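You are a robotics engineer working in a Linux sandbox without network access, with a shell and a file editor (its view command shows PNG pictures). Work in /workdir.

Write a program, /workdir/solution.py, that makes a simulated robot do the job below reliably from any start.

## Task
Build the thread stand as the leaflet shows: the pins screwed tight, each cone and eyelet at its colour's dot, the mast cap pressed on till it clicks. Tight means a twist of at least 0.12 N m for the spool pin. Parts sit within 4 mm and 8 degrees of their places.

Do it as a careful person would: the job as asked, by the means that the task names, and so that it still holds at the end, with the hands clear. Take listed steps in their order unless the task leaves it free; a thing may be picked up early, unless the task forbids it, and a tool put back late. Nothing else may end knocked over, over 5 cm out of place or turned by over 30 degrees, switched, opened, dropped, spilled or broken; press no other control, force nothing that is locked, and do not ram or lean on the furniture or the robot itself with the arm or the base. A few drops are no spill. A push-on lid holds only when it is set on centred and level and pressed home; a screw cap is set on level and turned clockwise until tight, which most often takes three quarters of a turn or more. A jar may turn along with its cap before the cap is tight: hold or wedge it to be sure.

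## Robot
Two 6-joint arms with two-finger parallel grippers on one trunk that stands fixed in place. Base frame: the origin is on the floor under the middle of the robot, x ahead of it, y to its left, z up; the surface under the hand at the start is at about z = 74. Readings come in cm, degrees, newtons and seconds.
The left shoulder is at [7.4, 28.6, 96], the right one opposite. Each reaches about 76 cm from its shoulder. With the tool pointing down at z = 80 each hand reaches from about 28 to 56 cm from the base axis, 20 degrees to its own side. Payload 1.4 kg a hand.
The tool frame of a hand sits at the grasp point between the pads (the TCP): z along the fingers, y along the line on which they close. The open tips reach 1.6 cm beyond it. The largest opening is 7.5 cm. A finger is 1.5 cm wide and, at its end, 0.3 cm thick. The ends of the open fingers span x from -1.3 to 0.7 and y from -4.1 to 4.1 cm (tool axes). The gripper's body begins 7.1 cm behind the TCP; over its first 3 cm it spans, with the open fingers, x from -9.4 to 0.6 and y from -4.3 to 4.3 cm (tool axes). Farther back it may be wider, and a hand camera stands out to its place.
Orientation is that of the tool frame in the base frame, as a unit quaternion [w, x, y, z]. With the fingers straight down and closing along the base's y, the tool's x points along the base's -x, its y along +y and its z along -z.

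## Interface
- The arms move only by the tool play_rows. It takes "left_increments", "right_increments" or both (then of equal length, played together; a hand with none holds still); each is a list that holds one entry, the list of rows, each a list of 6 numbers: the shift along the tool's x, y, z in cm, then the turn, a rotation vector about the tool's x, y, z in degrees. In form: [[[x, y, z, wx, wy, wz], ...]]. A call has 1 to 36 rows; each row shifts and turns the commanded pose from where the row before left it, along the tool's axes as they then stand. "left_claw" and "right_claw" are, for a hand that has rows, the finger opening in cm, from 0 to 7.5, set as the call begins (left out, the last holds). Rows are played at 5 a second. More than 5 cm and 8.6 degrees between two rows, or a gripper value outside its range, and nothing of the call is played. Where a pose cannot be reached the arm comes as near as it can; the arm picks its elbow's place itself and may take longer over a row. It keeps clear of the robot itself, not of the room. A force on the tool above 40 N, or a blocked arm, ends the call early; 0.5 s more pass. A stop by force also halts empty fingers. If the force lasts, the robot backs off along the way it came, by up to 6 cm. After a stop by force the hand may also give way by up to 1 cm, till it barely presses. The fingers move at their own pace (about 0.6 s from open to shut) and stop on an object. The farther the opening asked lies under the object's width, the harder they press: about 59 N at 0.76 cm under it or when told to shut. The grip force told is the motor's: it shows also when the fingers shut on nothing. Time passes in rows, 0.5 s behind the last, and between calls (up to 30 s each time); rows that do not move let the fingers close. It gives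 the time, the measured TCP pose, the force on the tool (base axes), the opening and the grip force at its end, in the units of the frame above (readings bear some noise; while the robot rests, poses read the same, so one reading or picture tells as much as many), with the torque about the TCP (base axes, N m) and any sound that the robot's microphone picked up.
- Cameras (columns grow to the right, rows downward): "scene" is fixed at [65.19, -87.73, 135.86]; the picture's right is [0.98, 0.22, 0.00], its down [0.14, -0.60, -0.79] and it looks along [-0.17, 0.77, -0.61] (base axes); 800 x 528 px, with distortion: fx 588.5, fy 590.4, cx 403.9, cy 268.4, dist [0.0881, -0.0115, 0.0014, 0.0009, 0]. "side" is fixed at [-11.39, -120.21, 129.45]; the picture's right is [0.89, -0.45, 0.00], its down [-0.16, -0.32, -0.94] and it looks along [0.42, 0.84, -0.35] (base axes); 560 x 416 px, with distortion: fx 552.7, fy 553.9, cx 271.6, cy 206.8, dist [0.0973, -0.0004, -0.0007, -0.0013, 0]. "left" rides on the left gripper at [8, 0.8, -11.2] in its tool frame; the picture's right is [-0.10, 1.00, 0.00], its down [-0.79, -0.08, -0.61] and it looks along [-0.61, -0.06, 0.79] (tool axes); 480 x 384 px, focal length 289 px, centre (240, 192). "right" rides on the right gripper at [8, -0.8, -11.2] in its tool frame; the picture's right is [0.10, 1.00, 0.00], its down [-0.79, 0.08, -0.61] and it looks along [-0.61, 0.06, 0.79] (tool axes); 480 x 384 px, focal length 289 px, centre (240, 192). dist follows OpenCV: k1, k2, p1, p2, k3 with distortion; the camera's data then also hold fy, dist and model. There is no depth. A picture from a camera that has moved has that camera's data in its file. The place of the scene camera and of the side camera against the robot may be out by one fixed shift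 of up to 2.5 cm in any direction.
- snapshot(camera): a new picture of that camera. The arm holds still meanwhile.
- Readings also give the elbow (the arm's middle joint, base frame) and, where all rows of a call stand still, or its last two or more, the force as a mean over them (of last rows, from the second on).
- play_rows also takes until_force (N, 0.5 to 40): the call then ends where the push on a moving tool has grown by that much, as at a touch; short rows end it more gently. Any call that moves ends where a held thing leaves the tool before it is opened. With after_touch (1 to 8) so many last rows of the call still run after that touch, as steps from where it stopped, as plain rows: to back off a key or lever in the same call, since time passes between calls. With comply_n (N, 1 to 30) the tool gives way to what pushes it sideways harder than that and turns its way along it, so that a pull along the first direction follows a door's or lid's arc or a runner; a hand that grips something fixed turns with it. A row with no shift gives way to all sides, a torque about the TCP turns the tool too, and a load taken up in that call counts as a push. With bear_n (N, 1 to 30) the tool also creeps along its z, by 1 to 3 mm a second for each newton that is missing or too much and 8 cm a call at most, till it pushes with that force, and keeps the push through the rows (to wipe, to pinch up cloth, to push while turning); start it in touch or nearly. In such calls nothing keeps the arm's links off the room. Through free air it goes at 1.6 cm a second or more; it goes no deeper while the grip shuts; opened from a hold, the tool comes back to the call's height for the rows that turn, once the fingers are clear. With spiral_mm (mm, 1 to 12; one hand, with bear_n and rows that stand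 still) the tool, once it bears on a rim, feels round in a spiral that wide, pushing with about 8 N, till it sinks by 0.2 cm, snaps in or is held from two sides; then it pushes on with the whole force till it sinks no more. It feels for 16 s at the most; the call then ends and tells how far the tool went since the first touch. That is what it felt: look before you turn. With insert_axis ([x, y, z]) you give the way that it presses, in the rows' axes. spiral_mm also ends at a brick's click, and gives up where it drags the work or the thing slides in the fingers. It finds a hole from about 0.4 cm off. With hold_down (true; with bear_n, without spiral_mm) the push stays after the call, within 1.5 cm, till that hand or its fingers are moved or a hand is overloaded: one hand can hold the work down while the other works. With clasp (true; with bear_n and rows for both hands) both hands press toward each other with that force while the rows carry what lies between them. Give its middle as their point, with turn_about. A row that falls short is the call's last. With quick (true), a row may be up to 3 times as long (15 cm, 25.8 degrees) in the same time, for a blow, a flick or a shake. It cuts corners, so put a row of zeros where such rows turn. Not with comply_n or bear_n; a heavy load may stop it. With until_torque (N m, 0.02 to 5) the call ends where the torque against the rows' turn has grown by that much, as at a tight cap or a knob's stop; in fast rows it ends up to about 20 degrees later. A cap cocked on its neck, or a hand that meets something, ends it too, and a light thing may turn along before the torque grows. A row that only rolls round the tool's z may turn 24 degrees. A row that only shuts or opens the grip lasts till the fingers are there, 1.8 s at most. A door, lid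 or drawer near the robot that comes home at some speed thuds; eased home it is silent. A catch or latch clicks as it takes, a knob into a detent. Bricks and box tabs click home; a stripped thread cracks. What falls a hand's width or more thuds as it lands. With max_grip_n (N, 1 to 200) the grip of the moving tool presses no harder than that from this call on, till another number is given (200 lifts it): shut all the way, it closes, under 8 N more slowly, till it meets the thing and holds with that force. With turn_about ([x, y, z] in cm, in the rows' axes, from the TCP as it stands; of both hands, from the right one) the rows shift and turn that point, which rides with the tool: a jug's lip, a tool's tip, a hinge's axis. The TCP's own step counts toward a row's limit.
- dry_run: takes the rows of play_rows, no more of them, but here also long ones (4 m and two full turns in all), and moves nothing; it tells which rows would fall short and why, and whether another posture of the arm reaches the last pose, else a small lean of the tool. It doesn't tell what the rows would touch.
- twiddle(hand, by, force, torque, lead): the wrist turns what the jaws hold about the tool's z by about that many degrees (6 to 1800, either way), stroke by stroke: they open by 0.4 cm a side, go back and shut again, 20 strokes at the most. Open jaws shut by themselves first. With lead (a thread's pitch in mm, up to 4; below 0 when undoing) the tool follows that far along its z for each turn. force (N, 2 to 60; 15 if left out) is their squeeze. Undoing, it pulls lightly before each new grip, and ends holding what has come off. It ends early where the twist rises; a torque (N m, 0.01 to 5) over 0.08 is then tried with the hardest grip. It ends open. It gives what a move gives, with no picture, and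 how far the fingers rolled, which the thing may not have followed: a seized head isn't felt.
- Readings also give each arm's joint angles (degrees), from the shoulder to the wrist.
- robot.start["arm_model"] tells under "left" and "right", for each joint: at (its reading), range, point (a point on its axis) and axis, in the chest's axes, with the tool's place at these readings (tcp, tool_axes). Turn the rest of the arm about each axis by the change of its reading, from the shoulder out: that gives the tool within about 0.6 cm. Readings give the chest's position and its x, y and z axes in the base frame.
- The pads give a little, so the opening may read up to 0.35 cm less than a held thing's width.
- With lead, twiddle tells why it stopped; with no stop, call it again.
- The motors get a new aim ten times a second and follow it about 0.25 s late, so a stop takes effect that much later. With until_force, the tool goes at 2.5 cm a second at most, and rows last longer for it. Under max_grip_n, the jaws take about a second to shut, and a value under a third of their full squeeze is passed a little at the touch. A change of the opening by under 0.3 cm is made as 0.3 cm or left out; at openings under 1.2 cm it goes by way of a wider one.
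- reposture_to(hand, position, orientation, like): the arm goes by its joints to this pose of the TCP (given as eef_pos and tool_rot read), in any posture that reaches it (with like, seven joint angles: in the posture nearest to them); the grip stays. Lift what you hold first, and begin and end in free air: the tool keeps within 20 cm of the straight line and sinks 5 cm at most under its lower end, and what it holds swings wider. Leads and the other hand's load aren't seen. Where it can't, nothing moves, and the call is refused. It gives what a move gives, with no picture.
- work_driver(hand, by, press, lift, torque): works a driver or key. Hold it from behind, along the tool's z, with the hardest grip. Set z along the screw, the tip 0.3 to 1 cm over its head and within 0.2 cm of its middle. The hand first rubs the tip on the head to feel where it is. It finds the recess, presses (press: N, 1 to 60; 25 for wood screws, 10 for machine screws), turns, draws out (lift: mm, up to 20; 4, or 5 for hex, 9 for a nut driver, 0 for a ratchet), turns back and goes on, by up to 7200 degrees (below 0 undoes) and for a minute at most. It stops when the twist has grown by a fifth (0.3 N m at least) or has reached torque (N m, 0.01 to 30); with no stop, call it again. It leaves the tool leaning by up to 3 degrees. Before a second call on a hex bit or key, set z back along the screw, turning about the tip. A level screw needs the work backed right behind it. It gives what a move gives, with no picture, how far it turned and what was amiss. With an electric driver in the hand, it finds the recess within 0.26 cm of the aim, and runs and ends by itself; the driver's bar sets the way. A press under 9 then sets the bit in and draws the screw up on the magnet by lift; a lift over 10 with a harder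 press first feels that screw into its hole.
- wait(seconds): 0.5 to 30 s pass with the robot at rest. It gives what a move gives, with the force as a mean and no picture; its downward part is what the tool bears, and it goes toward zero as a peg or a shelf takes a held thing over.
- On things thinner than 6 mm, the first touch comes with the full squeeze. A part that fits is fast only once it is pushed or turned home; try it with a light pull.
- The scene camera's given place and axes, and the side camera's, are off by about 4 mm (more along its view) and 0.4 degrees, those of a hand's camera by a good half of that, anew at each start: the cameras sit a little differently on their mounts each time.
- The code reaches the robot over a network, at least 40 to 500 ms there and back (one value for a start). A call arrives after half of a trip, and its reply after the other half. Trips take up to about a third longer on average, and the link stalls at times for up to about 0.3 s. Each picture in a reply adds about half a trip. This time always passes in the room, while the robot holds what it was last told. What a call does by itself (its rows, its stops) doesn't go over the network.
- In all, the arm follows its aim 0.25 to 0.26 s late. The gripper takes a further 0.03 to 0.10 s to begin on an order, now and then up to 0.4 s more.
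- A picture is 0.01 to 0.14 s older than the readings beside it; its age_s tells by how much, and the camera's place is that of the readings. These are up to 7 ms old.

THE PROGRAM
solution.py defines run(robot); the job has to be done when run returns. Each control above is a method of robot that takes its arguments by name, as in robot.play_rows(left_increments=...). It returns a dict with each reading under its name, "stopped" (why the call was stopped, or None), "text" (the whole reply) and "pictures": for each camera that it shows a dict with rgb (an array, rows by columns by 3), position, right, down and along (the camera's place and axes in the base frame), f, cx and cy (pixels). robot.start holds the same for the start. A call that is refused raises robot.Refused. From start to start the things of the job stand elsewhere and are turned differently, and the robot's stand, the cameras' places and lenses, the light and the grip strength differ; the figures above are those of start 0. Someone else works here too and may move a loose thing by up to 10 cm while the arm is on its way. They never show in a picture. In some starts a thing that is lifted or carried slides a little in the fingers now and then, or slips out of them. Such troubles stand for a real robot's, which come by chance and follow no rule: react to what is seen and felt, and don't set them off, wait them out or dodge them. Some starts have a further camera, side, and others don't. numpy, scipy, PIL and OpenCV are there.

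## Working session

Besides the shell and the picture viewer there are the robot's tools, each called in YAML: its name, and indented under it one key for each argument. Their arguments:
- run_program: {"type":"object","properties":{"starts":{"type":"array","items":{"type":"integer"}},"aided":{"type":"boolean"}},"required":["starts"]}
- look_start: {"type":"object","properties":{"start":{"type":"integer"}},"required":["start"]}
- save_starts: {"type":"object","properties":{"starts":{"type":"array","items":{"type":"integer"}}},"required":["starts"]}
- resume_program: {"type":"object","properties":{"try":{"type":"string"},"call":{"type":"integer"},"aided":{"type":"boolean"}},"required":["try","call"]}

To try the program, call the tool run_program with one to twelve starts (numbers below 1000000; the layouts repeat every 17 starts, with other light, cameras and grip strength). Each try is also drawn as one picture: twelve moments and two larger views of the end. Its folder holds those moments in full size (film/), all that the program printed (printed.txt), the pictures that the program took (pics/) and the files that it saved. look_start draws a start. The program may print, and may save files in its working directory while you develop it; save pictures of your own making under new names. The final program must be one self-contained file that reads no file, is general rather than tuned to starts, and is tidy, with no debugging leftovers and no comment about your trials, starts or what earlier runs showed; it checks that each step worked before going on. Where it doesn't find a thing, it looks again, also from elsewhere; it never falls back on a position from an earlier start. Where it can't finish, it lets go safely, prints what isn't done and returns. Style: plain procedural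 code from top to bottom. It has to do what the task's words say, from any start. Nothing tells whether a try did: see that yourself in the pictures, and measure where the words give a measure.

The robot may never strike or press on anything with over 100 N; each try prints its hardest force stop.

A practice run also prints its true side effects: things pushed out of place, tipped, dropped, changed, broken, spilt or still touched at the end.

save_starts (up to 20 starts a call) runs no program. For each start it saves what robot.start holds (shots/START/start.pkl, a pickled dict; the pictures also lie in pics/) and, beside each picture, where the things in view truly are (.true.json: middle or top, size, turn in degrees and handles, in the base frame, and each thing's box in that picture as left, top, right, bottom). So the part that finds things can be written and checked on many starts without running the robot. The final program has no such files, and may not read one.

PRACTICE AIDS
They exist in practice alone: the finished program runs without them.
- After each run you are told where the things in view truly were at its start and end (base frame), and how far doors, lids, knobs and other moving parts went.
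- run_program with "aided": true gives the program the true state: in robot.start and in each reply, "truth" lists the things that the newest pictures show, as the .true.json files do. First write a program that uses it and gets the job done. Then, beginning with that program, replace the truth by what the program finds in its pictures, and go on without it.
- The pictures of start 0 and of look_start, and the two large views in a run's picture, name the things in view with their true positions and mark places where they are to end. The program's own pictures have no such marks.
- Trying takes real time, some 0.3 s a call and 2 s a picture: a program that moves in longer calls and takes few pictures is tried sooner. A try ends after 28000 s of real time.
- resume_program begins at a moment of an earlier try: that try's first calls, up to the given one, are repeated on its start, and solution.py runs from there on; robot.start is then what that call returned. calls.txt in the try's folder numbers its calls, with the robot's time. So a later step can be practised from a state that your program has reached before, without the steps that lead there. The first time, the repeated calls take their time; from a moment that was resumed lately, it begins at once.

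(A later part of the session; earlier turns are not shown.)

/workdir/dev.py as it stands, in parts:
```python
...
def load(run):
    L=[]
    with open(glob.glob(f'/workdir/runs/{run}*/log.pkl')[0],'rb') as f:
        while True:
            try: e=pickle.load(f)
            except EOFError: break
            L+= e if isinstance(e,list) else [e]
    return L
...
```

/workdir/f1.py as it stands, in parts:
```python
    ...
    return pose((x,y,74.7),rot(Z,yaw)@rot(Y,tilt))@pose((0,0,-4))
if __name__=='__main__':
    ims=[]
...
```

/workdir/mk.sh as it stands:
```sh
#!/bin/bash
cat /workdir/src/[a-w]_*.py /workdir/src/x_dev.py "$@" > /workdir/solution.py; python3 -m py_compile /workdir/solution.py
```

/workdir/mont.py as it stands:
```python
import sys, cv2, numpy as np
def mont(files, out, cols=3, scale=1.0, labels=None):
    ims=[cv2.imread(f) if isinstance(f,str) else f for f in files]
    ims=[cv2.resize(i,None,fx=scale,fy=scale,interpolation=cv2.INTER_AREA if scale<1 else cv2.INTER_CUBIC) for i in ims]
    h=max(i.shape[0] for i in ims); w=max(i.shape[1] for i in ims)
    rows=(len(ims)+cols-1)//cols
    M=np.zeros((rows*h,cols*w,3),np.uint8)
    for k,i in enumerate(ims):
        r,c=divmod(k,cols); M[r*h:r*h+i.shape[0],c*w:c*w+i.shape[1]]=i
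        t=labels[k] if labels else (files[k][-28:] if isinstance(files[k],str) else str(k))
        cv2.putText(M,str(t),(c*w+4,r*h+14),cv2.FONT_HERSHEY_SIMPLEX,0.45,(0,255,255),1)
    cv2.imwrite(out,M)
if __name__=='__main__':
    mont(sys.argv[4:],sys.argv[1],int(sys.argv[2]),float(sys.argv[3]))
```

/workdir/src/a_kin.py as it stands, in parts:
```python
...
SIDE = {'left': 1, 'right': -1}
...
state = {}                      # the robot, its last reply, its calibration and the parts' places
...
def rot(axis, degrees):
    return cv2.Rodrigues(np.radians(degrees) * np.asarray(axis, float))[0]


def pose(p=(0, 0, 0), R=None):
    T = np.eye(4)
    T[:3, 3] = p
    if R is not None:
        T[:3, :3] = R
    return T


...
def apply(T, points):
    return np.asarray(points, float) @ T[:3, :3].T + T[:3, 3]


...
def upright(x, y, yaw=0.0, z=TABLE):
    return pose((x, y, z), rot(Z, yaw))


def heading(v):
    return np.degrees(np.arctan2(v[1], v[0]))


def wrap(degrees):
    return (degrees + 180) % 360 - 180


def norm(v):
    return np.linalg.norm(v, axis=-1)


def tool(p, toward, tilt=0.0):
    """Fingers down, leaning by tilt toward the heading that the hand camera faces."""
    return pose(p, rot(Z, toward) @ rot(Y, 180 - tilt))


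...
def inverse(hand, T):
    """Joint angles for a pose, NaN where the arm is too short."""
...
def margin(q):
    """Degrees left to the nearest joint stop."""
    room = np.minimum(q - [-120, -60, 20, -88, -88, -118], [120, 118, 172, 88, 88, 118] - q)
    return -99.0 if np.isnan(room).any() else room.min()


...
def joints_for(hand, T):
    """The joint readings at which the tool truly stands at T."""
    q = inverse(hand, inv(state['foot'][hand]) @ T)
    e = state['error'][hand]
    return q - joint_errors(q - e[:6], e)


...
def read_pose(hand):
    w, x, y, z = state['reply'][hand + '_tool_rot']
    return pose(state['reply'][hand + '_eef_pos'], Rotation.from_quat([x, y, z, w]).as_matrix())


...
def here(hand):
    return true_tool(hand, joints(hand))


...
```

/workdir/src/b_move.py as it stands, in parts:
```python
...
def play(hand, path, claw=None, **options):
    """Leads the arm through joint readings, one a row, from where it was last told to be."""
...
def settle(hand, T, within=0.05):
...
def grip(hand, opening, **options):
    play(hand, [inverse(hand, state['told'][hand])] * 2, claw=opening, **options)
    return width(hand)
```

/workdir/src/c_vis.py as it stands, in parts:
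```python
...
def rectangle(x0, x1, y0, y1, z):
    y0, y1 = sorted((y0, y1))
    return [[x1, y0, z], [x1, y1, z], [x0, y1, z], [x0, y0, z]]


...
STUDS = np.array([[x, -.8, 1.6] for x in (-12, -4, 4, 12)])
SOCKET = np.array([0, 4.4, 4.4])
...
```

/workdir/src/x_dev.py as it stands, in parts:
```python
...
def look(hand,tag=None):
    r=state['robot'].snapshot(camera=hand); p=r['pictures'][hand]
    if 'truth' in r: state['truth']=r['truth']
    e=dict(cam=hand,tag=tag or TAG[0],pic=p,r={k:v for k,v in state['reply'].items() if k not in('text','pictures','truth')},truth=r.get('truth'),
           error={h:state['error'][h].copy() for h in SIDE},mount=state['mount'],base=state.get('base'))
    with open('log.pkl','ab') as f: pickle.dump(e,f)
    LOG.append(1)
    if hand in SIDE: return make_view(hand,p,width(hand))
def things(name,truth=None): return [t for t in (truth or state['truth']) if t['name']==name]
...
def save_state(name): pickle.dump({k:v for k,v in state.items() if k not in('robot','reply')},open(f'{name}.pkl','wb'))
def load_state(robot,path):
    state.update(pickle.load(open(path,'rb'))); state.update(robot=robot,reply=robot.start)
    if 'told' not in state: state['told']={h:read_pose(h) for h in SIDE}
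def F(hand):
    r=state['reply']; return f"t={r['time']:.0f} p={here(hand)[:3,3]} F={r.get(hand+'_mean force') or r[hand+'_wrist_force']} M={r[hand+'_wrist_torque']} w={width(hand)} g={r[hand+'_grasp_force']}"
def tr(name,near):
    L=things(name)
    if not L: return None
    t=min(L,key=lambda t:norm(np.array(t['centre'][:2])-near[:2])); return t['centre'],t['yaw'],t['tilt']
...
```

resume_program:
  try: "008_start15"
  call: 64
  aided: true

```text
start 15: the program ran to its end; ended at 262 s after 63 calls; force stops 0; side effects: ts pin2 is still touched; picture: runs/010_start15/film.png
truly, at the start (base frame, cm): thread stand base middle [47.2, 0.0, 76.2], turned -91.0 degrees; cone holder middle [61.5, -10.2, 76.2], turned -152.0 degrees; thread cone middle [57.4, -45.2, 79.5], turned 27.0 degrees; cone holder middle [28.7, 16.1, 76.2], turned 18.0 degrees; thread cone middle [45.6, -37.9, 79.5], turned -11.0 degrees; cone holder middle [42.3, 48.1, 76.2], turned 10.0 degrees; thread cone middle [72.4, -28.5, 79.5], turned 56.0 degrees; cone holder middle [54.6, 32.9, 76.2], turned 2.0 degrees; thread cone middle [41.5, -23.0, 79.5], turned 24.0 degrees; mast tube middle [33.2, -34.0, 81.0], turned -119.0 degrees; mast extension middle [30.2, -39.6, 81.1], turned -119.0 degrees; thread guide middle [31.7, -1.7, 74.7], turned -63.0 degrees; spool pin middle [49.5, 21.3, 74.7], turned 157.0 degrees; spool pin middle [38.9, 22.5, 74.7], turned -146.0 degrees; spool pin middle [29.5, 22.9, 78.0], turned -109.0 degrees; spool pin middle [37.4, 31.0, 74.7], turned 50.0 degrees
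truly, at the end (base frame, cm): thread stand base middle [47.2, 0.0, 76.2], turned -91.0 degrees; cone holder middle [61.5, -10.2, 76.2], turned -152.0 degrees; thread cone middle [57.4, -45.2, 79.5], turned 27.0 degrees; cone holder middle [28.7, 16.1, 76.2], turned 18.0 degrees; thread cone middle [45.6, -37.9, 79.5], turned -11.0 degrees; cone holder middle [42.3, 48.1, 76.2], turned 10.0 degrees; thread cone middle [72.4, -28.5, 79.5], turned 56.0 degrees; cone holder middle [54.6, 32.9, 76.2], turned 2.0 degrees; thread cone middle [41.5, -23.0, 79.5], turned 24.0 degrees; mast tube middle [33.2, -34.0, 81.0], turned -119.0 degrees; mast extension middle [30.2, -39.6, 81.1], turned -119.0 degrees; thread guide middle [31.7, -1.7, 74.7], turned -63.0 degrees; spool pin middle [49.5, 21.3, 74.7], turned 157.0 degrees; spool pin middle [38.9, 22.5, 74.7], turned -146.0 degrees; spool pin middle [46.7, 12.0, 79.7], turned 19.0 degrees; spool pin middle [37.4, 31.0, 74.7], turned 50.0 degrees
46.59 11.79 77.53] t=175 p=[46.51 11.82 77.53] F=[-1.81, 0.33, 1.21] M=[-0.11, -0.08, -0.02] w=2.11 g=54.1
    ([46.7, 12.0, 80.0], 91.0, 0) ([47.2, 0.0, 76.2], -91.0, 0)
turn t=181 p=[46.68 12.2  77.48] F=[-7.6, 5.1, 1.3] M=[-0.01, -0.42, 0.07] w=2.11 g=54.2 -94 ([46.7, 12.0, 79.9], -47.0, 0) {"left joints allow a turn about the tool's z of": [50.0, -190.0]}
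   back [46.73 11.74 77.49] t=188 p=[46.53 11.88 77.46] F=[-0.27, 0.13, 1.59] M=[0.05, 0.03, -0.04] w=2.11 g=53.9
turn t=193 p=[46.71 12.11 77.45] F=[4.5, -1.3, 2.7] M=[-0.22, -0.31, 0.08] w=2.11 g=54.0 -94 ([46.7, 12.0, 79.9], -170.0, 0) {"left joints allow a turn about the tool's z of": [50.0, -190.0]}
   back [46.77 11.72 77.47] t=200 p=[46.54 11.86 77.43] F=[-2.4, 0.51, 1.45] M=[0.07, -0.04, -0.05] w=2.11 g=53.8
turn t=206 p=[46.71 12.12 77.4 ] F=[4.3, -2.5, 1.8] M=[0.21, -0.3, 0.03] w=2.11 g=54.0 -95 ([46.7, 12.0, 79.9], 67.0, 0) {"left joints allow a turn about the tool's z of": [50.0, -190.0]}
   back [46.81 11.65 77.41] t=212 p=[46.52 11.76 77.42] F=[1.62, -0.52, 2.35] M=[-0.01, -0.05, -0.03] w=2.11 g=53.7
    ([46.7, 12.0, 79.9], 90.0, 0) ([47.2, 0.0, 76.2], -91.0, 0)
turn t=218 p=[46.69 12.1  77.34] F=[-8.3, 4.6, 1.8] M=[-0.15, -0.4, -0.06] w=2.11 g=53.8 -94 ([46.7, 12.0, 79.8], -50.0, 0) {"left joints allow a turn about the tool's z of": [50.0, -190.0]}
   back [46.8  11.65 77.36] t=225 p=[46.55 11.82 77.36] F=[-0.75, 0.63, 3.02] M=[0.07, 0.0, -0.05] w=2.11 g=53.4
turn t=230 p=[46.69 12.09 77.3 ] F=[-6.6, 4.7, 2.7] M=[-0.15, -0.51, 0.11] w=2.11 g=54.3 -94 ([46.7, 12.0, 79.8], -167.0, 0) {"left joints allow a turn about the tool's z of": [50.0, -190.0]}
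   back [46.81 11.7  77.33] t=237 p=[46.54 11.81 77.34] F=[2.3, -0.17, 3.17] M=[0.04, -0.07, -0.03] w=2.07 g=53.6
turn t=242 p=[46.71 12.06 77.32] F=[4.3, -3.1, 1.9] M=[0.11, -0.21, 0.08] w=2.07 g=54.4 -94 ([46.7, 12.0, 79.8], 84.0, 0) {"left joints allow a turn about the tool's z of": [50.0, -190.0]}
   back [46.92 11.65 77.34] t=249 p=[46.57 11.83 77.31] F=[3.93, -1.13, 3.03] M=[0.06, -0.12, -0.04] w=2.09 g=53.8
    ([46.7, 12.0, 79.8], 115.0, 0) ([47.2, 0.0, 76.2], -91.0, 0)
turn t=255 p=[46.67 12.02 77.25] F=[-8.6, 4.7, 2.1] M=[-0.04, -0.47, 0.09] w=2.09 g=54.4 -94 ([46.7, 12.0, 79.7], -24.0, 0) {"left joints allow a turn about the tool's z of": [50.0, -190.0]}
   back [46.93 11.52 77.28] t=262 p=[46.6  11.82 77.28] F=[2.19, -0.25, 3.21] M=[-0.03, -0.11, -0.02] w=2.07 g=54.0
    ([46.7, 12.0, 79.7], 19.0, 0) ([47.2, 0.0, 76.2], -91.0, 0)
```

```bash
cd /workdir && head -24 runs/010_start15/printed.txt | cut -c1-170; ls runs | tail -3; tail -3 runs/010_start15/calls.txt
```

```text
-140 95
t=90 p=[46.79 12.02 78.  ] F=[1.2, -0.8, 4.8] M=[0.21, 0.11, -0.06] w=2.05 g=54.3
turn t=94 p=[46.74 11.89 77.97] F=[4.8, -3.7, 5.4] M=[-0.13, 0.0, 0.05] w=2.05 g=53.9 -95 ([46.7, 12.0, 80.2], 145.0, 0) {"left joints allow a turn about the tool's z of"
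   back [46.59 11.98 77.76] t=101 p=[46.57 11.91 77.74] F=[4.95, -1.48, 1.1] M=[-0.09, -0.07, 0.0] w=2.11 g=54.3
    ([46.7, 12.0, 80.2], 150.0, 0) ([47.2, 0.0, 76.2], -91.0, 0)
turn t=107 p=[46.7  12.15 77.7 ] F=[-3.1, 3.1, 1.0] M=[-0.02, -0.11, 0.09] w=2.11 g=53.8 -95 ([46.7, 12.0, 80.1], 11.0, 0) {"left joints allow a turn about the tool's z o
   back [46.59 11.89 77.71] t=114 p=[46.6  11.94 77.72] F=[3.97, -1.64, 0.63] M=[0.08, 0.07, -0.02] w=2.07 g=53.6
turn t=119 p=[46.72 12.13 77.67] F=[6.0, -3.1, 0.9] M=[0.16, -0.07, 0.08] w=2.07 g=54.0 -95 ([46.7, 12.0, 80.1], -122.0, 0) {"left joints allow a turn about the tool's z 
   back [46.56 11.94 77.67] t=126 p=[46.55 11.87 77.65] F=[4.2, -1.44, 1.06] M=[-0.04, -0.04, -0.04] w=2.09 g=53.8
turn t=131 p=[46.75 12.2  77.69] F=[8.2, -4.1, 0.5] M=[0.15, 0.14, 0.11] w=2.09 g=54.1 -94 ([46.7, 12.0, 80.1], 109.0, 0) {"left joints allow a turn about the tool's z of
   back [46.67 11.81 77.62] t=138 p=[46.53 11.87 77.62] F=[4.13, -1.69, 1.45] M=[0.01, 0.02, -0.02] w=2.11 g=54.0
    ([46.7, 12.0, 80.1], 119.0, 0) ([47.2, 0.0, 76.2], -91.0, 0)
turn t=143 p=[46.74 12.11 77.66] F=[8.5, -4.3, 0.1] M=[0.29, 0.12, 0.07] w=2.11 g=54.3 -95 ([46.7, 12.0, 80.0], -21.0, 0) {"left joints allow a turn about the tool's z of
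   back [46.56 11.85 77.54] t=150 p=[46.53 11.9  77.57] F=[0.94, -0.81, 1.27] M=[0.06, -0.1, 0.0] w=2.07 g=53.8
turn t=156 p=[46.68 12.18 77.57] F=[-2.6, 3.3, 1.2] M=[-0.01, -0.12, 0.08] w=2.07 g=54.4 -95 ([46.7, 12.0, 80.0], -153.0, 0) {"left joints allow a turn about the tool's z
   back [46.62 11.79 77.54] t=163 p=[46.53 11.87 77.54] F=[3.52, -1.41, 0.86] M=[-0.03, -0.06, -0.05] w=2.09 g=54.1
turn t=168 p=[46.7  12.14 77.56] F=[3.3, -1.9, -0.3] M=[0.02, -0.1, 0.11] w=2.09 g=54.2 -95 ([46.7, 12.0, 80.0], 82.0, 0) {"left joints allow a turn about the tool's z of
   back [46.59 11.79 77.53] t=175 p=[46.51 11.82 77.53] F=[-1.81, 0.33, 1.21] M=[-0.11, -0.08, -0.02] w=2.11 g=54.1
    ([46.7, 12.0, 80.0], 91.0, 0) ([47.2, 0.0, 76.2], -91.0, 0)
turn t=181 p=[46.68 12.2  77.48] F=[-7.6, 5.1, 1.3] M=[-0.01, -0.42, 0.07] w=2.11 g=54.2 -94 ([46.7, 12.0, 79.9], -47.0, 0) {"left joints allow a turn about the tool's z 
   back [46.73 11.74 77.49] t=188 p=[46.53 11.88 77.46] F=[-0.27, 0.13, 1.59] M=[0.05, 0.03, -0.04] w=2.11 g=53.9
turn t=193 p=[46.71 12.11 77.45] F=[4.5, -1.3, 2.7] M=[-0.22, -0.31, 0.08] w=2.11 g=54.0 -94 ([46.7, 12.0, 79.9], -170.0, 0) {"left joints allow a turn about the tool's z
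   back [46.77 11.72 77.47] t=200 p=[46.54 11.86 77.43] F=[-2.4, 0.51, 1.45] M=[0.07, -0.04, -0.05] w=2.11 g=53.8
turn t=206 p=[46.71 12.12 77.4 ] F=[4.3, -2.5, 1.8] M=[0.21, -0.3, 0.03] w=2.11 g=54.0 -95 ([46.7, 12.0, 79.9], 67.0, 0) {"left joints allow a turn about the tool's z of"
008_start15
009_start15
010_start15
125 260.6 s play_rows
126 261.9 s play_rows
127 262.1 s snapshot
```

```bash
cd /workdir && cat > src/t7.py <<'EOF'
def run(robot):
    load_state(robot,'/workdir/runs/008_start15/s.pkl')
    h='left'; S=state['S'].copy(); S[:2]=[46.66,12.0]
    state['told']={k:read_pose(k) for k in SIDE}
    at=lambda th,z: tool((S[0],S[1],z),th)@pose((-.05,0,0))
    hd=lambda: round(wrap(heading(here(h)[:,0])+180),1)
    lo,hi=-120,80; z=77.42
    arc=lambda a,b,z0,z1,s=7.5:[joints_for(h,at(a+(b-a)*k/n,z0+(z1-z0)*k/n)) for n in [int(abs(b-a)/s)+1] for k in range(1,n+1)]
    still=lambda:[inverse(h,state['told'][h])]
    th=45
    for k in range(6):
        grip(h,4); state['told'][h]=read_pose(h); play(h,arc(th,hi,z,z,16),quick=True); a=here(h)[:3,3]; settle(h,at(hi,z))
        print('   back',a,F(h),tr('spool pin',S))
        r=play(h,still()+arc(hi,lo,z,z-.05),claw=0,until_torque=.15); z-=.05; th=lo
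        print('turn',F(h),hd(),tr('spool pin',S))
        if r['stopped']: break
    look(h,'tw'); print(min(things('spool pin'),key=lambda t:norm(np.array(t['centre'][:2])-S[:2]))); save_state('s')
    play(h,still()*3); print('still',F(h),hd())
    th=hd()
    for k in range(14):
        if th-4<-140: break
        play(h,arc(th,th-4,z,z)+[joints_for(h,at(th-4,z))]*2); th-=4; print(round(th),hd(),F(h),tr('spool pin',S),tr('thread stand base',S))
EOF
./mk.sh src/t7.py
```

```text
(no output)
```

resume_program:
  try: "010_start15"
  call: 127
  aided: true

```text
start 15: the program ran to its end; ended at 320 s after 33 calls; force stops 0; side effects: ts pin2 is still touched; picture: runs/011_start15/film.png
truly, at the start (base frame, cm): thread stand base middle [47.2, 0.0, 76.2], turned -91.0 degrees; cone holder middle [61.5, -10.2, 76.2], turned -152.0 degrees; thread cone middle [57.4, -45.2, 79.5], turned 27.0 degrees; cone holder middle [28.7, 16.1, 76.2], turned 18.0 degrees; thread cone middle [45.6, -37.9, 79.5], turned -11.0 degrees; cone holder middle [42.3, 48.1, 76.2], turned 10.0 degrees; thread cone middle [72.4, -28.5, 79.5], turned 56.0 degrees; cone holder middle [54.6, 32.9, 76.2], turned 2.0 degrees; thread cone middle [41.5, -23.0, 79.5], turned 24.0 degrees; mast tube middle [33.2, -34.0, 81.0], turned -119.0 degrees; mast extension middle [30.2, -39.6, 81.1], turned -119.0 degrees; thread guide middle [31.7, -1.7, 74.7], turned -63.0 degrees; spool pin middle [49.5, 21.3, 74.7], turned 157.0 degrees; spool pin middle [38.9, 22.5, 74.7], turned -146.0 degrees; spool pin middle [29.5, 22.9, 78.0], turned -109.0 degrees; spool pin middle [37.4, 31.0, 74.7], turned 50.0 degrees
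truly, at the end (base frame, cm): thread stand base middle [47.2, 0.0, 76.2], turned -91.0 degrees; cone holder middle [61.5, -10.2, 76.2], turned -152.0 degrees; thread cone middle [57.4, -45.2, 79.5], turned 27.0 degrees; cone holder middle [28.7, 16.1, 76.2], turned 18.0 degrees; thread cone middle [45.6, -37.9, 79.5], turned -11.0 degrees; cone holder middle [42.3, 48.1, 76.2], turned 10.0 degrees; thread cone middle [72.4, -28.5, 79.5], turned 56.0 degrees; cone holder middle [54.6, 32.9, 76.2], turned 2.0 degrees; thread cone middle [41.5, -23.0, 79.5], turned 24.0 degrees; mast tube middle [33.2, -34.0, 81.0], turned -119.0 degrees; mast extension middle [30.2, -39.6, 81.1], turned -119.0 degrees; thread guide middle [31.7, -1.7, 74.7], turned -63.0 degrees; spool pin middle [49.5, 21.3, 74.7], turned 157.0 degrees; spool pin middle [38.9, 22.5, 74.7], turned -146.0 degrees; spool pin middle [46.7, 12.0, 79.6], turned -116.0 degrees; spool pin middle [37.4, 31.0, 74.7], turned 50.0 degrees
0.09, 0.06, -0.2] w=2.05 g=54.2 -19.1 ([46.7, 12.0, 79.6], -109.0, 0)
{'name': 'spool pin', 'centre': [46.7, 12.0, 79.6], 'size': [2.1, 2.1, 8.0], 'yaw': -109.0, 'tilt': 0, 'foot_top_z': [75.6, 83.6]}
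still t=303 p=[46.68 11.98 77.37] F=[5.07, -1.59, 0.42] M=[-0.03, 0.1, -0.15] w=2.05 g=54.1 -19.0
-23 -20.9 t=304 p=[46.64 11.92 77.34] F=[5.58, -1.55, 1.59] M=[-0.13, 0.12, 0.22] w=2.05 g=54.8 ([46.7, 12.0, 79.6], -110.0, 0) ([47.2, 0.0, 76.2], -91.0, 0)
-27 -24.8 t=305 p=[46.64 11.9  77.3 ] F=[4.79, -0.86, 1.74] M=[-0.12, 0.15, 0.22] w=2.05 g=54.0 ([46.7, 12.0, 79.6], -114.0, 0) ([47.2, 0.0, 76.2], -91.0, 0)
-31 -27.9 t=306 p=[46.65 11.9  77.3 ] F=[5.51, -1.88, 2.11] M=[-0.09, 0.07, 0.35] w=2.05 g=53.8 ([46.7, 12.0, 79.6], -116.0, 0) ([47.2, 0.0, 76.2], -91.0, 0)
-35 -31.1 t=308 p=[46.67 11.84 77.32] F=[5.55, -1.65, 2.44] M=[-0.1, 0.06, 0.58] w=2.05 g=54.4 ([46.7, 12.0, 79.6], -116.0, 0) ([47.2, 0.0, 76.2], -91.0, 0)
-39 -35.3 t=309 p=[46.65 11.88 77.32] F=[-3.52, 2.42, 1.1] M=[-0.11, 0.01, 0.5] w=2.09 g=53.7 ([46.7, 12.0, 79.6], -116.0, 0) ([47.2, 0.0, 76.2], -91.0, 0)
-43 -39.8 t=310 p=[46.65 11.87 77.32] F=[3.54, -1.51, 1.79] M=[-0.11, 0.04, 0.36] w=2.11 g=53.8 ([46.7, 12.0, 79.6], -116.0, 0) ([47.2, 0.0, 76.2], -91.0, 0)
-47 -44.3 t=312 p=[46.62 11.92 77.3 ] F=[7.96, -3.55, 2.12] M=[0.01, 0.1, 0.28] w=2.09 g=53.8 ([46.7, 12.0, 79.6], -116.0, 0) ([47.2, 0.0, 76.2], -91.0, 0)
-51 -48.8 t=313 p=[46.64 11.9  77.31] F=[6.21, -2.94, 1.84] M=[-0.06, 0.08, 0.22] w=2.09 g=54.7 ([46.7, 12.0, 79.6], -116.0, 0) ([47.2, 0.0, 76.2], -91.0, 0)
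-55 -52.7 t=314 p=[46.66 11.9  77.31] F=[2.19, -0.87, 1.71] M=[0.0, -0.03, 0.18] w=2.05 g=53.8 ([46.7, 12.0, 79.6], -116.0, 0) ([47.2, 0.0, 76.2], -91.0, 0)
-59 -55.9 t=315 p=[46.68 11.89 77.31] F=[7.0, -3.34, 1.62] M=[0.0, 0.05, 0.31] w=2.05 g=54.5 ([46.7, 12.0, 79.6], -116.0, 0) ([47.2, 0.0, 76.2], -91.0, 0)
-63 -59.3 t=317 p=[46.63 11.85 77.28] F=[6.02, -2.73, 1.71] M=[-0.11, 0.09, 0.41] w=2.05 g=53.9 ([46.7, 12.0, 79.6], -116.0, 0) ([47.2, 0.0, 76.2], -91.0, 0)
-67 -62.8 t=318 p=[46.63 11.85 77.3 ] F=[-0.35, 1.35, 1.67] M=[-0.1, 0.0, 0.5] w=2.07 g=54.0 ([46.7, 12.0, 79.6], -116.0, 0) ([47.2, 0.0, 76.2], -91.0, 0)
-71 -67.3 t=319 p=[46.62 11.9  77.3 ] F=[-2.66, 2.38, 0.91] M=[-0.1, -0.01, 0.43] w=2.09 g=54.5 ([46.7, 12.0, 79.6], -116.0, 0) ([47.2, 0.0, 76.2], -91.0, 0)
-75 -71.9 t=320 p=[46.63 11.94 77.3 ] F=[6.05, -2.75, 0.99] M=[-0.07, -0.01, 0.36] w=2.09 g=54.1 ([46.7, 12.0, 79.6], -116.0, 0) ([47.2, 0.0, 76.2], -91.0, 0)
```

```bash
cd /workdir; cat runs/011_start15/printed.txt | cut -c1-220
```

```text
   back [46.71 11.96 77.32] t=267 p=[46.64 12.02 77.4 ] F=[-6.7, 2.3, 0.8] M=[-0.05, -0.03, -0.01] w=3.98 g=0.1 ([46.7, 12.0, 79.7], 27.0, 0)
turn t=275 p=[46.79 12.12 77.43] F=[-0.8, 0.5, 0.7] M=[-0.14, -0.29, 0.07] w=2.07 g=53.5 -119.3 ([46.7, 12.0, 79.7], -173.0, 0)
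   back [46.71 12.02 77.35] t=281 p=[46.65 12.05 77.38] F=[-5.2, 2.5, 0.7] M=[0.0, 0.0, -0.02] w=3.98 g=0.0 ([46.7, 12.0, 79.7], -173.0, 0)
turn t=288 p=[46.74 12.   77.41] F=[-1.4, 0.9, -0.8] M=[-0.13, -0.22, 0.07] w=2.09 g=54.1 -119.4 ([46.7, 12.0, 79.6], -12.0, 0)
   back [46.62 12.06 77.31] t=295 p=[46.67 12.11 77.34] F=[-1.5, 0.5, -0.3] M=[0.04, -0.02, 0.03] w=4.0 g=0.1 ([46.7, 12.0, 79.6], -10.0, 0)
  stopped: stopped in row 15 (left hand): the torque grew by the amount asked; the commanded pose is now the measured one sound None
turn t=301 p=[46.69 11.96 77.38] F=[7.2, -2.6, 0.7] M=[-0.09, 0.06, -0.2] w=2.05 g=54.2 -19.1 ([46.7, 12.0, 79.6], -109.0, 0)
{'name': 'spool pin', 'centre': [46.7, 12.0, 79.6], 'size': [2.1, 2.1, 8.0], 'yaw': -109.0, 'tilt': 0, 'foot_top_z': [75.6, 83.6]}
still t=303 p=[46.68 11.98 77.37] F=[5.07, -1.59, 0.42] M=[-0.03, 0.1, -0.15] w=2.05 g=54.1 -19.0
-23 -20.9 t=304 p=[46.64 11.92 77.34] F=[5.58, -1.55, 1.59] M=[-0.13, 0.12, 0.22] w=2.05 g=54.8 ([46.7, 12.0, 79.6], -110.0, 0) ([47.2, 0.0, 76.2], -91.0, 0)
-27 -24.8 t=305 p=[46.64 11.9  77.3 ] F=[4.79, -0.86, 1.74] M=[-0.12, 0.15, 0.22] w=2.05 g=54.0 ([46.7, 12.0, 79.6], -114.0, 0) ([47.2, 0.0, 76.2], -91.0, 0)
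-31 -27.9 t=306 p=[46.65 11.9  77.3 ] F=[5.51, -1.88, 2.11] M=[-0.09, 0.07, 0.35] w=2.05 g=53.8 ([46.7, 12.0, 79.6], -116.0, 0) ([47.2, 0.0, 76.2], -91.0, 0)
-35 -31.1 t=308 p=[46.67 11.84 77.32] F=[5.55, -1.65, 2.44] M=[-0.1, 0.06, 0.58] w=2.05 g=54.4 ([46.7, 12.0, 79.6], -116.0, 0) ([47.2, 0.0, 76.2], -91.0, 0)
-39 -35.3 t=309 p=[46.65 11.88 77.32] F=[-3.52, 2.42, 1.1] M=[-0.11, 0.01, 0.5] w=2.09 g=53.7 ([46.7, 12.0, 79.6], -116.0, 0) ([47.2, 0.0, 76.2], -91.0, 0)
-43 -39.8 t=310 p=[46.65 11.87 77.32] F=[3.54, -1.51, 1.79] M=[-0.11, 0.04, 0.36] w=2.11 g=53.8 ([46.7, 12.0, 79.6], -116.0, 0) ([47.2, 0.0, 76.2], -91.0, 0)
-47 -44.3 t=312 p=[46.62 11.92 77.3 ] F=[7.96, -3.55, 2.12] M=[0.01, 0.1, 0.28] w=2.09 g=53.8 ([46.7, 12.0, 79.6], -116.0, 0) ([47.2, 0.0, 76.2], -91.0, 0)
-51 -48.8 t=313 p=[46.64 11.9  77.31] F=[6.21, -2.94, 1.84] M=[-0.06, 0.08, 0.22] w=2.09 g=54.7 ([46.7, 12.0, 79.6], -116.0, 0) ([47.2, 0.0, 76.2], -91.0, 0)
-55 -52.7 t=314 p=[46.66 11.9  77.31] F=[2.19, -0.87, 1.71] M=[0.0, -0.03, 0.18] w=2.05 g=53.8 ([46.7, 12.0, 79.6], -116.0, 0) ([47.2, 0.0, 76.2], -91.0, 0)
-59 -55.9 t=315 p=[46.68 11.89 77.31] F=[7.0, -3.34, 1.62] M=[0.0, 0.05, 0.31] w=2.05 g=54.5 ([46.7, 12.0, 79.6], -116.0, 0) ([47.2, 0.0, 76.2], -91.0, 0)
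-63 -59.3 t=317 p=[46.63 11.85 77.28] F=[6.02, -2.73, 1.71] M=[-0.11, 0.09, 0.41] w=2.05 g=53.9 ([46.7, 12.0, 79.6], -116.0, 0) ([47.2, 0.0, 76.2], -91.0, 0)
-67 -62.8 t=318 p=[46.63 11.85 77.3 ] F=[-0.35, 1.35, 1.67] M=[-0.1, 0.0, 0.5] w=2.07 g=54.0 ([46.7, 12.0, 79.6], -116.0, 0) ([47.2, 0.0, 76.2], -91.0, 0)
-71 -67.3 t=319 p=[46.62 11.9  77.3 ] F=[-2.66, 2.38, 0.91] M=[-0.1, -0.01, 0.43] w=2.09 g=54.5 ([46.7, 12.0, 79.6], -116.0, 0) ([47.2, 0.0, 76.2], -91.0, 0)
-75 -71.9 t=320 p=[46.63 11.94 77.3 ] F=[6.05, -2.75, 0.99] M=[-0.07, -0.01, 0.36] w=2.09 g=54.1 ([46.7, 12.0, 79.6], -116.0, 0) ([47.2, 0.0, 76.2], -91.0, 0)
```

```bash
cd /workdir
cat > f3.py <<'EOF'
from dev import *
h='right'
for x in (36,40,44,48,52):
  for y in (0,-6):
    for z in (88,98):
        s=''
        for toward in (0,30,60,75,90,105):
            ok=[t for t in range(-40,100,5) if margin(inverse(h,tool((x,y,z),toward,t)))>3]
            s+=f"  tw{toward}:{(ok[0],ok[-1]) if ok else '-'}"
        print(x,y,z,s)
for r in (40,44,46,48,50,52,55,58,61):
    s=''
    for t in (0,10,20,30,40):
        ok=[a for a in range(-150,151,5) if margin(inverse(h,tool((6+r,-30,76.3),a,t)@pose((0,0,-1))))>4 and inverse(h,tool((6+r,-30,76.3),a,t)@pose((0,0,-1)))[2]>25]
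        s+=f"  t{t}:{len(ok)*5}"
    print(r,s)
EOF
python3 f3.py
```

```text
36 0 88   tw0:(-10, 85)  tw30:(-5, 80)  tw60:(-5, 80)  tw75:(-5, 85)  tw90:(-10, 85)  tw105:(-15, 90)
36 0 98   tw0:(10, 95)  tw30:(10, 95)  tw60:(10, 95)  tw75:(10, 95)  tw90:(10, 95)  tw105:(10, 90)
36 -6 88   tw0:(-15, 85)  tw30:(-10, 80)  tw60:(-10, 80)  tw75:(-15, 85)  tw90:(-20, 85)  tw105:(-30, 85)
36 -6 98   tw0:(5, 90)  tw30:(5, 95)  tw60:(5, 95)  tw75:(5, 95)  tw90:(5, 90)  tw105:(0, 85)
40 0 88   tw0:(0, 90)  tw30:(0, 85)  tw60:(0, 85)  tw75:(0, 85)  tw90:(-5, 90)  tw105:(-10, 85)
40 0 98   tw0:(15, 95)  tw30:(15, 95)  tw60:(15, 95)  tw75:(15, 95)  tw90:(15, 95)  tw105:(20, 85)
40 -6 88   tw0:(-10, 85)  tw30:(-5, 80)  tw60:(-5, 85)  tw75:(-10, 85)  tw90:(-15, 90)  tw105:(-25, 80)
40 -6 98   tw0:(10, 95)  tw30:(10, 95)  tw60:(10, 95)  tw75:(10, 95)  tw90:(10, 90)  tw105:(10, 80)
44 0 88   tw0:(5, 90)  tw30:(5, 85)  tw60:(5, 85)  tw75:(5, 90)  tw90:(5, 90)  tw105:(0, 85)
44 0 98   tw0:(20, 95)  tw30:(20, 95)  tw60:(20, 95)  tw75:(20, 95)  tw90:(25, 95)  tw105:(35, 85)
44 -6 88   tw0:(0, 85)  tw30:(0, 85)  tw60:(0, 85)  tw75:(0, 90)  tw90:(-5, 90)  tw105:(-15, 80)
44 -6 98   tw0:(15, 95)  tw30:(15, 95)  tw60:(15, 95)  tw75:(15, 95)  tw90:(15, 90)  tw105:(25, 75)
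48 0 88   tw0:(15, 90)  tw30:(15, 90)  tw60:(15, 90)  tw75:(15, 90)  tw90:(15, 90)  tw105:(20, 85)
48 0 98   tw0:(30, 95)  tw30:(25, 95)  tw60:(25, 95)  tw75:(30, 95)  tw90:(35, 95)  tw105:(50, 85)
48 -6 88   tw0:(5, 90)  tw30:(5, 85)  tw60:(5, 90)  tw75:(5, 90)  tw90:(5, 90)  tw105:(0, 80)
48 -6 98   tw0:(20, 95)  tw30:(20, 95)  tw60:(20, 95)  tw75:(20, 95)  tw90:(25, 90)  tw105:-
52 0 88   tw0:(25, 95)  tw30:(20, 90)  tw60:(25, 95)  tw75:(25, 95)  tw90:(30, 95)  tw105:(50, 85)
52 0 98   tw0:(35, 95)  tw30:(30, 95)  tw60:(35, 95)  tw75:(40, 95)  tw90:(50, 95)  tw105:(85, 85)
52 -6 88   tw0:(15, 90)  tw30:(15, 90)  tw60:(15, 90)  tw75:(15, 90)  tw90:(20, 90)  tw105:(30, 70)
52 -6 98   tw0:(25, 95)  tw30:(25, 95)  tw60:(30, 95)  tw75:(30, 95)  tw90:(40, 90)  tw105:-
40   t0:235  t10:235  t20:225  t30:205  t40:195
44   t0:235  t10:235  t20:225  t30:205  t40:195
46   t0:235  t10:235  t20:225  t30:215  t40:195
48   t0:235  t10:235  t20:225  t30:215  t40:195
50   t0:140  t10:235  t20:225  t30:205  t40:195
52   t0:80  t10:225  t20:205  t30:185  t40:175
55   t0:0  t10:0  t20:125  t30:145  t40:155
58   t0:0  t10:0  t20:0  t30:105  t40:125
61   t0:0  t10:0  t20:0  t30:55  t40:105
```

```bash
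cd /workdir && ls runs/010_start15/film | head -20; python3 -c "
import cv2,glob
f=sorted(glob.glob('runs/010_start15/film/*'))
for x in f[:14]: print(x,cv2.imread(x).shape)"
```

```text
00_88s.png
01_100s.png
02_107s.png
03_119s.png
04_137s.png
05_144s.png
06_168s.png
07_181s.png
08_206s.png
09_230s.png
10_242s.png
11_262s.png
runs/010_start15/film/00_88s.png (400, 640, 3)
runs/010_start15/film/01_100s.png (400, 640, 3)
runs/010_start15/film/02_107s.png (400, 640, 3)
runs/010_start15/film/03_119s.png (400, 640, 3)
runs/010_start15/film/04_137s.png (400, 640, 3)
runs/010_start15/film/05_144s.png (400, 640, 3)
runs/010_start15/film/06_168s.png (400, 640, 3)
runs/010_start15/film/07_181s.png (400, 640, 3)
runs/010_start15/film/08_206s.png (400, 640, 3)
runs/010_start15/film/09_230s.png (400, 640, 3)
runs/010_start15/film/10_242s.png (400, 640, 3)
runs/010_start15/film/11_262s.png (400, 640, 3)
```

```bash
cd /workdir && python3 -c "
from mont import mont
import glob
f=sorted(glob.glob('runs/010_start15/film/*'))
mont([f[i] for i in (0,1,2,4)],'v/a.png',2,1.4)"
```

```text
(no output)
```

View /workdir/v/a.png

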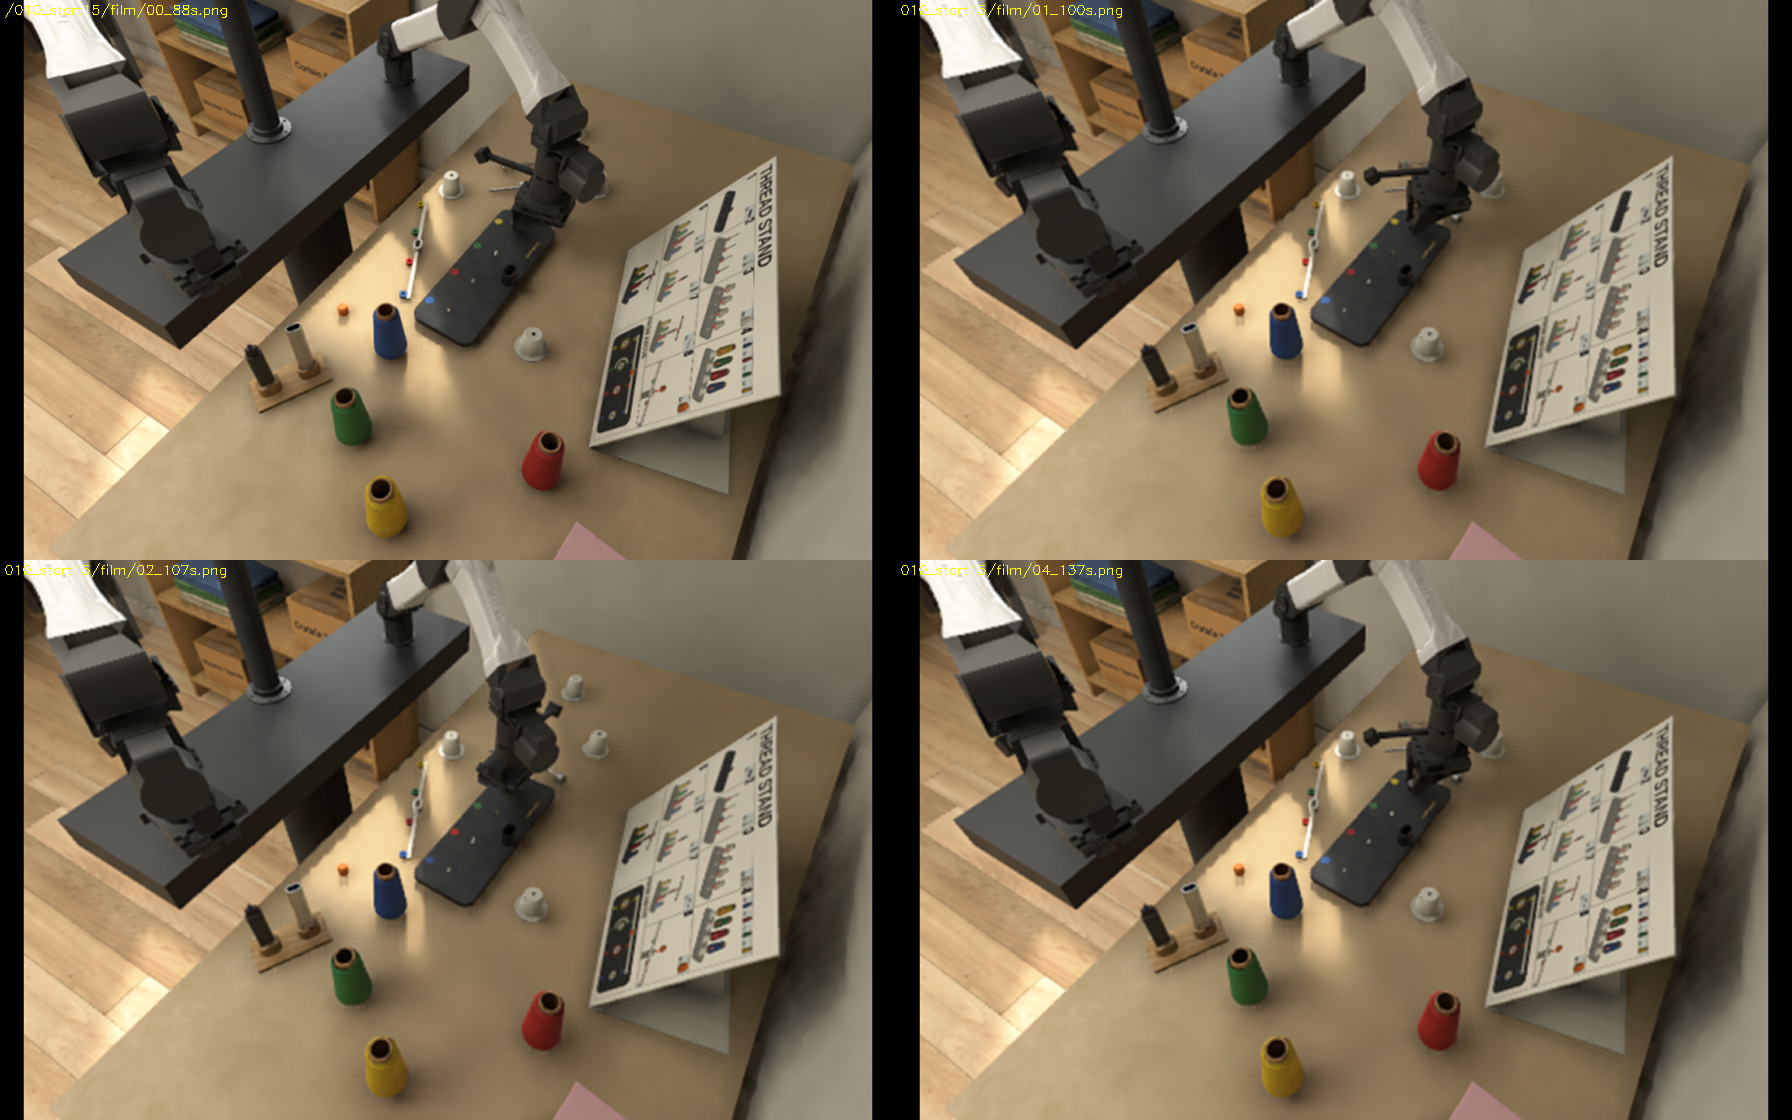

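```bash
cd /workdir && cat > lay.py <<'EOF'
from dev import *
import json
def layout(s):
    S={}
    for cam in ('scene','side','left','right'):
        try: t=json.load(open(f'/workdir/shots/{s}/pics/000_{cam}.true.json'))['things']
        except: continue
        for x in t: S[(x['name'],tuple(x['centre']))]=x
    return list(S.values())
def foot(t):
    c=np.array(t['centre'][:2]); u=rot(Z,t['yaw'])[:2,0]; n=t['name']
    if n=='spool pin' and t['tilt']>50: return np.array([np.r_[c+u*k,r] for k,r in((-3.3,1.3),(-1,.4),(1.5,.4),(3.7,.4))])
    if n=='thread guide': return np.array([np.r_[c+u*k,1.2] for k in np.linspace(-12,12,13)])
    return np.array([np.r_[c,{'spool pin':1.1,'cone holder':2.8,'thread cone':2.8}.get(n,3.5)]])
if __name__=='__main__':
  import itertools
  ims=[]
  for s in range(17):
    T=layout(s); b=[t for t in T if 'base' in t['name']][0]; O=[t for t in T if t is not b]
    Fp=[foot(t) for t in O]; res={}
    for x,y,dy in itertools.product(np.arange(38,68,1.),np.arange(-16,12.,1.5),range(-60,61,10)):
        yaw=(90 if b['yaw']>0 else -90)+dy; B=upright(x,y,yaw); S=apply(B,STUDS)[:,:2]; l=norm(S-[6,30]); r=norm(S-[6,-30]); m=norm(apply(B,SOCKET)[:2]-[6,-30])
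        d=np.minimum(l,r).max(),l.max(),r.max(),m
        cost=max(d[0]-48,0)/4+max(d[1]-60,0)/4+max(d[2]-58,0)/3+max(d[3]-50,0)/4+abs(dy)/200+.001*(60-x)
        R=B[:2,:2]; hit=tuple(t['name'][-6:] for t,f in zip(O,Fp) if (norm(np.maximum(abs((f[:,:2]-[x,y])@R)-[14.4,4.13],0))-2-f[:,2]).min()<1.5)
        k=len(hit)
        if k not in res or cost<res[k][0]: res[k]=(round(cost,1),x,y,yaw,np.round(d).astype(int).tolist(),hit)
    print(s,b['centre'][:2],b['yaw'],' | '.join(str(res[k]).replace('np.float64','') for k in (0,1) if k in res))
    im=np.full((420,240,3),255,np.uint8); px=lambda p:(int((p[0]-15)*3.4),int((58-p[1])*3.4))
    for t,f in zip(O,Fp):
        for p in f: cv2.circle(im,px(p),max(1,int(p[2]*3.4)),{'s':(0,0,200),'c':(150,150,150),'m':(0,0,0)}.get(t['name'][0],(0,150,0)),-1)
    for B,c in((upright(*b['centre'][:2],b['yaw']),(0,0,0)),(upright(*res[0][1:4]),(255,0,0))):
        cv2.polylines(im,[np.array([px(p) for p in apply(B,rectangle(-16.4,16.4,-6.1,6.1,0))])],True,c); cv2.circle(im,px(apply(B,SOCKET)),3,c)
    cv2.rectangle(im,(0,0),(239,419),(0,0,0)); ims.append(im)
  mont(ims,'v/a.png',6)
EOF
python3 lay.py
```

```text
0 [58.2, -10.9] 71.0 ((4.5), (53.0), (-10.0), 90, [55, 71, 58, 47], ()) | ((2.1), (46.0), (-10.0), 80, [51, 65, 53, 41], ('ol pin',))
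1 [58.3, -14.3] 103.0 ((3.4), (51.0), (-7.0), 80, [54, 66, 59, 47], ()) | ((0.2), (38.0), (-14.5), 50, [47, 60, 47, 34], (' guide',))
2 [54.5, -8.5] -81.0 ((0.3), (45.0), (-5.5), -90, [48, 61, 53, 50], ()) | ((0.0), (39.0), (-8.5), -90, [42, 60, 46, 43], (' guide',))
3 [65.5, -3.3] -81.0 ((10.5), (58.0), (2.0), -110, [58, 61, 70, 64], ()) | ((0.2), (38.0), (-7.0), -130, [48, 51, 51, 41], (' guide',))
4 [52.1, 2.8] -84.0 ((1.1), (47.0), (-1.0), -90, [48, 59, 57, 54], ()) | ((0.0), (38.0), (-8.5), -90, [41, 59, 46, 42], (' guide',))
5 [56.0, -3.0] -87.0 ((4.1), (51.0), (-7.0), -70, [50, 69, 53, 55], ()) | ((0.0), (38.0), (-8.5), -90, [41, 59, 46, 42], (' guide',))
6 [59.7, -6.9] -91.0 ((6.0), (54.0), (-7.0), -100, [55, 66, 60, 57], ()) | ((0.1), (38.0), (-7.0), -70, [40, 60, 44, 44], (' guide',))
7 [47.7, -8.0] -94.0 ((0.2), (45.0), (-7.0), -100, [47, 61, 53, 49], ()) | ((0.1), (44.0), (-5.5), -100, [47, 59, 54, 49], (' guide',))
8 [54.1, -18.2] 76.0 ((2.6), (45.0), (-16.0), 80, [49, 69, 49, 38], ()) | ((0.2), (38.0), (-14.5), 50, [47, 60, 47, 34], (' guide',))
9 [53.0, -11.0] -90.0 ((3.4), (50.0), (-10.0), -100, [53, 66, 55, 52], ()) | ((1.6), (45.0), (-16.0), -140, [53, 61, 53, 43], (' guide',))
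10 [51.7, -10.1] -96.0 ((0.5), (41.0), (-16.0), -140, [49, 59, 49, 39], ()) | ((0.2), (39.0), (-13.0), -120, [47, 59, 47, 40], ('ol pin',))
11 [53.3, -10.9] -87.0 ((1.3), (43.0), (-16.0), -120, [49, 64, 49, 42], ()) | ((0.1), (39.0), (-10.0), -100, [44, 60, 47, 42], ('ol pin',))
12 [52.8, -10.1] -155.0 ((0.0), (39.0), (-8.5), -90, [42, 60, 46, 43], ()) | ((0.0), (38.0), (-8.5), -90, [41, 59, 46, 42], (' guide',))
13 [53.0, -11.9] -89.0 ((3.0), (50.0), (-8.5), -90, [51, 66, 55, 53], ()) | ((0.2), (38.0), (-16.0), -130, [46, 60, 46, 37], (' guide',))
14 [54.0, -11.6] 87.0 ((3.5), (50.0), (-8.5), 70, [56, 64, 59, 46], ()) | ((0.3), (39.0), (-16.0), 40, [48, 60, 48, 35], (' guide',))
15 [47.2, 0.0] -91.0 ((0.4), (43.0), (-2.5), -60, [45, 61, 48, 50], ()) | ((0.0), (39.0), (-1.0), -90, [42, 54, 52, 47], (' guide',))
16 [45.5, -16.2] -106.0 ((0.1), (40.0), (-11.5), -110, [48, 60, 48, 42], ()) | ((0.0), (38.0), (-8.5), -90, [41, 59, 46, 42], ('ol pin',))
```

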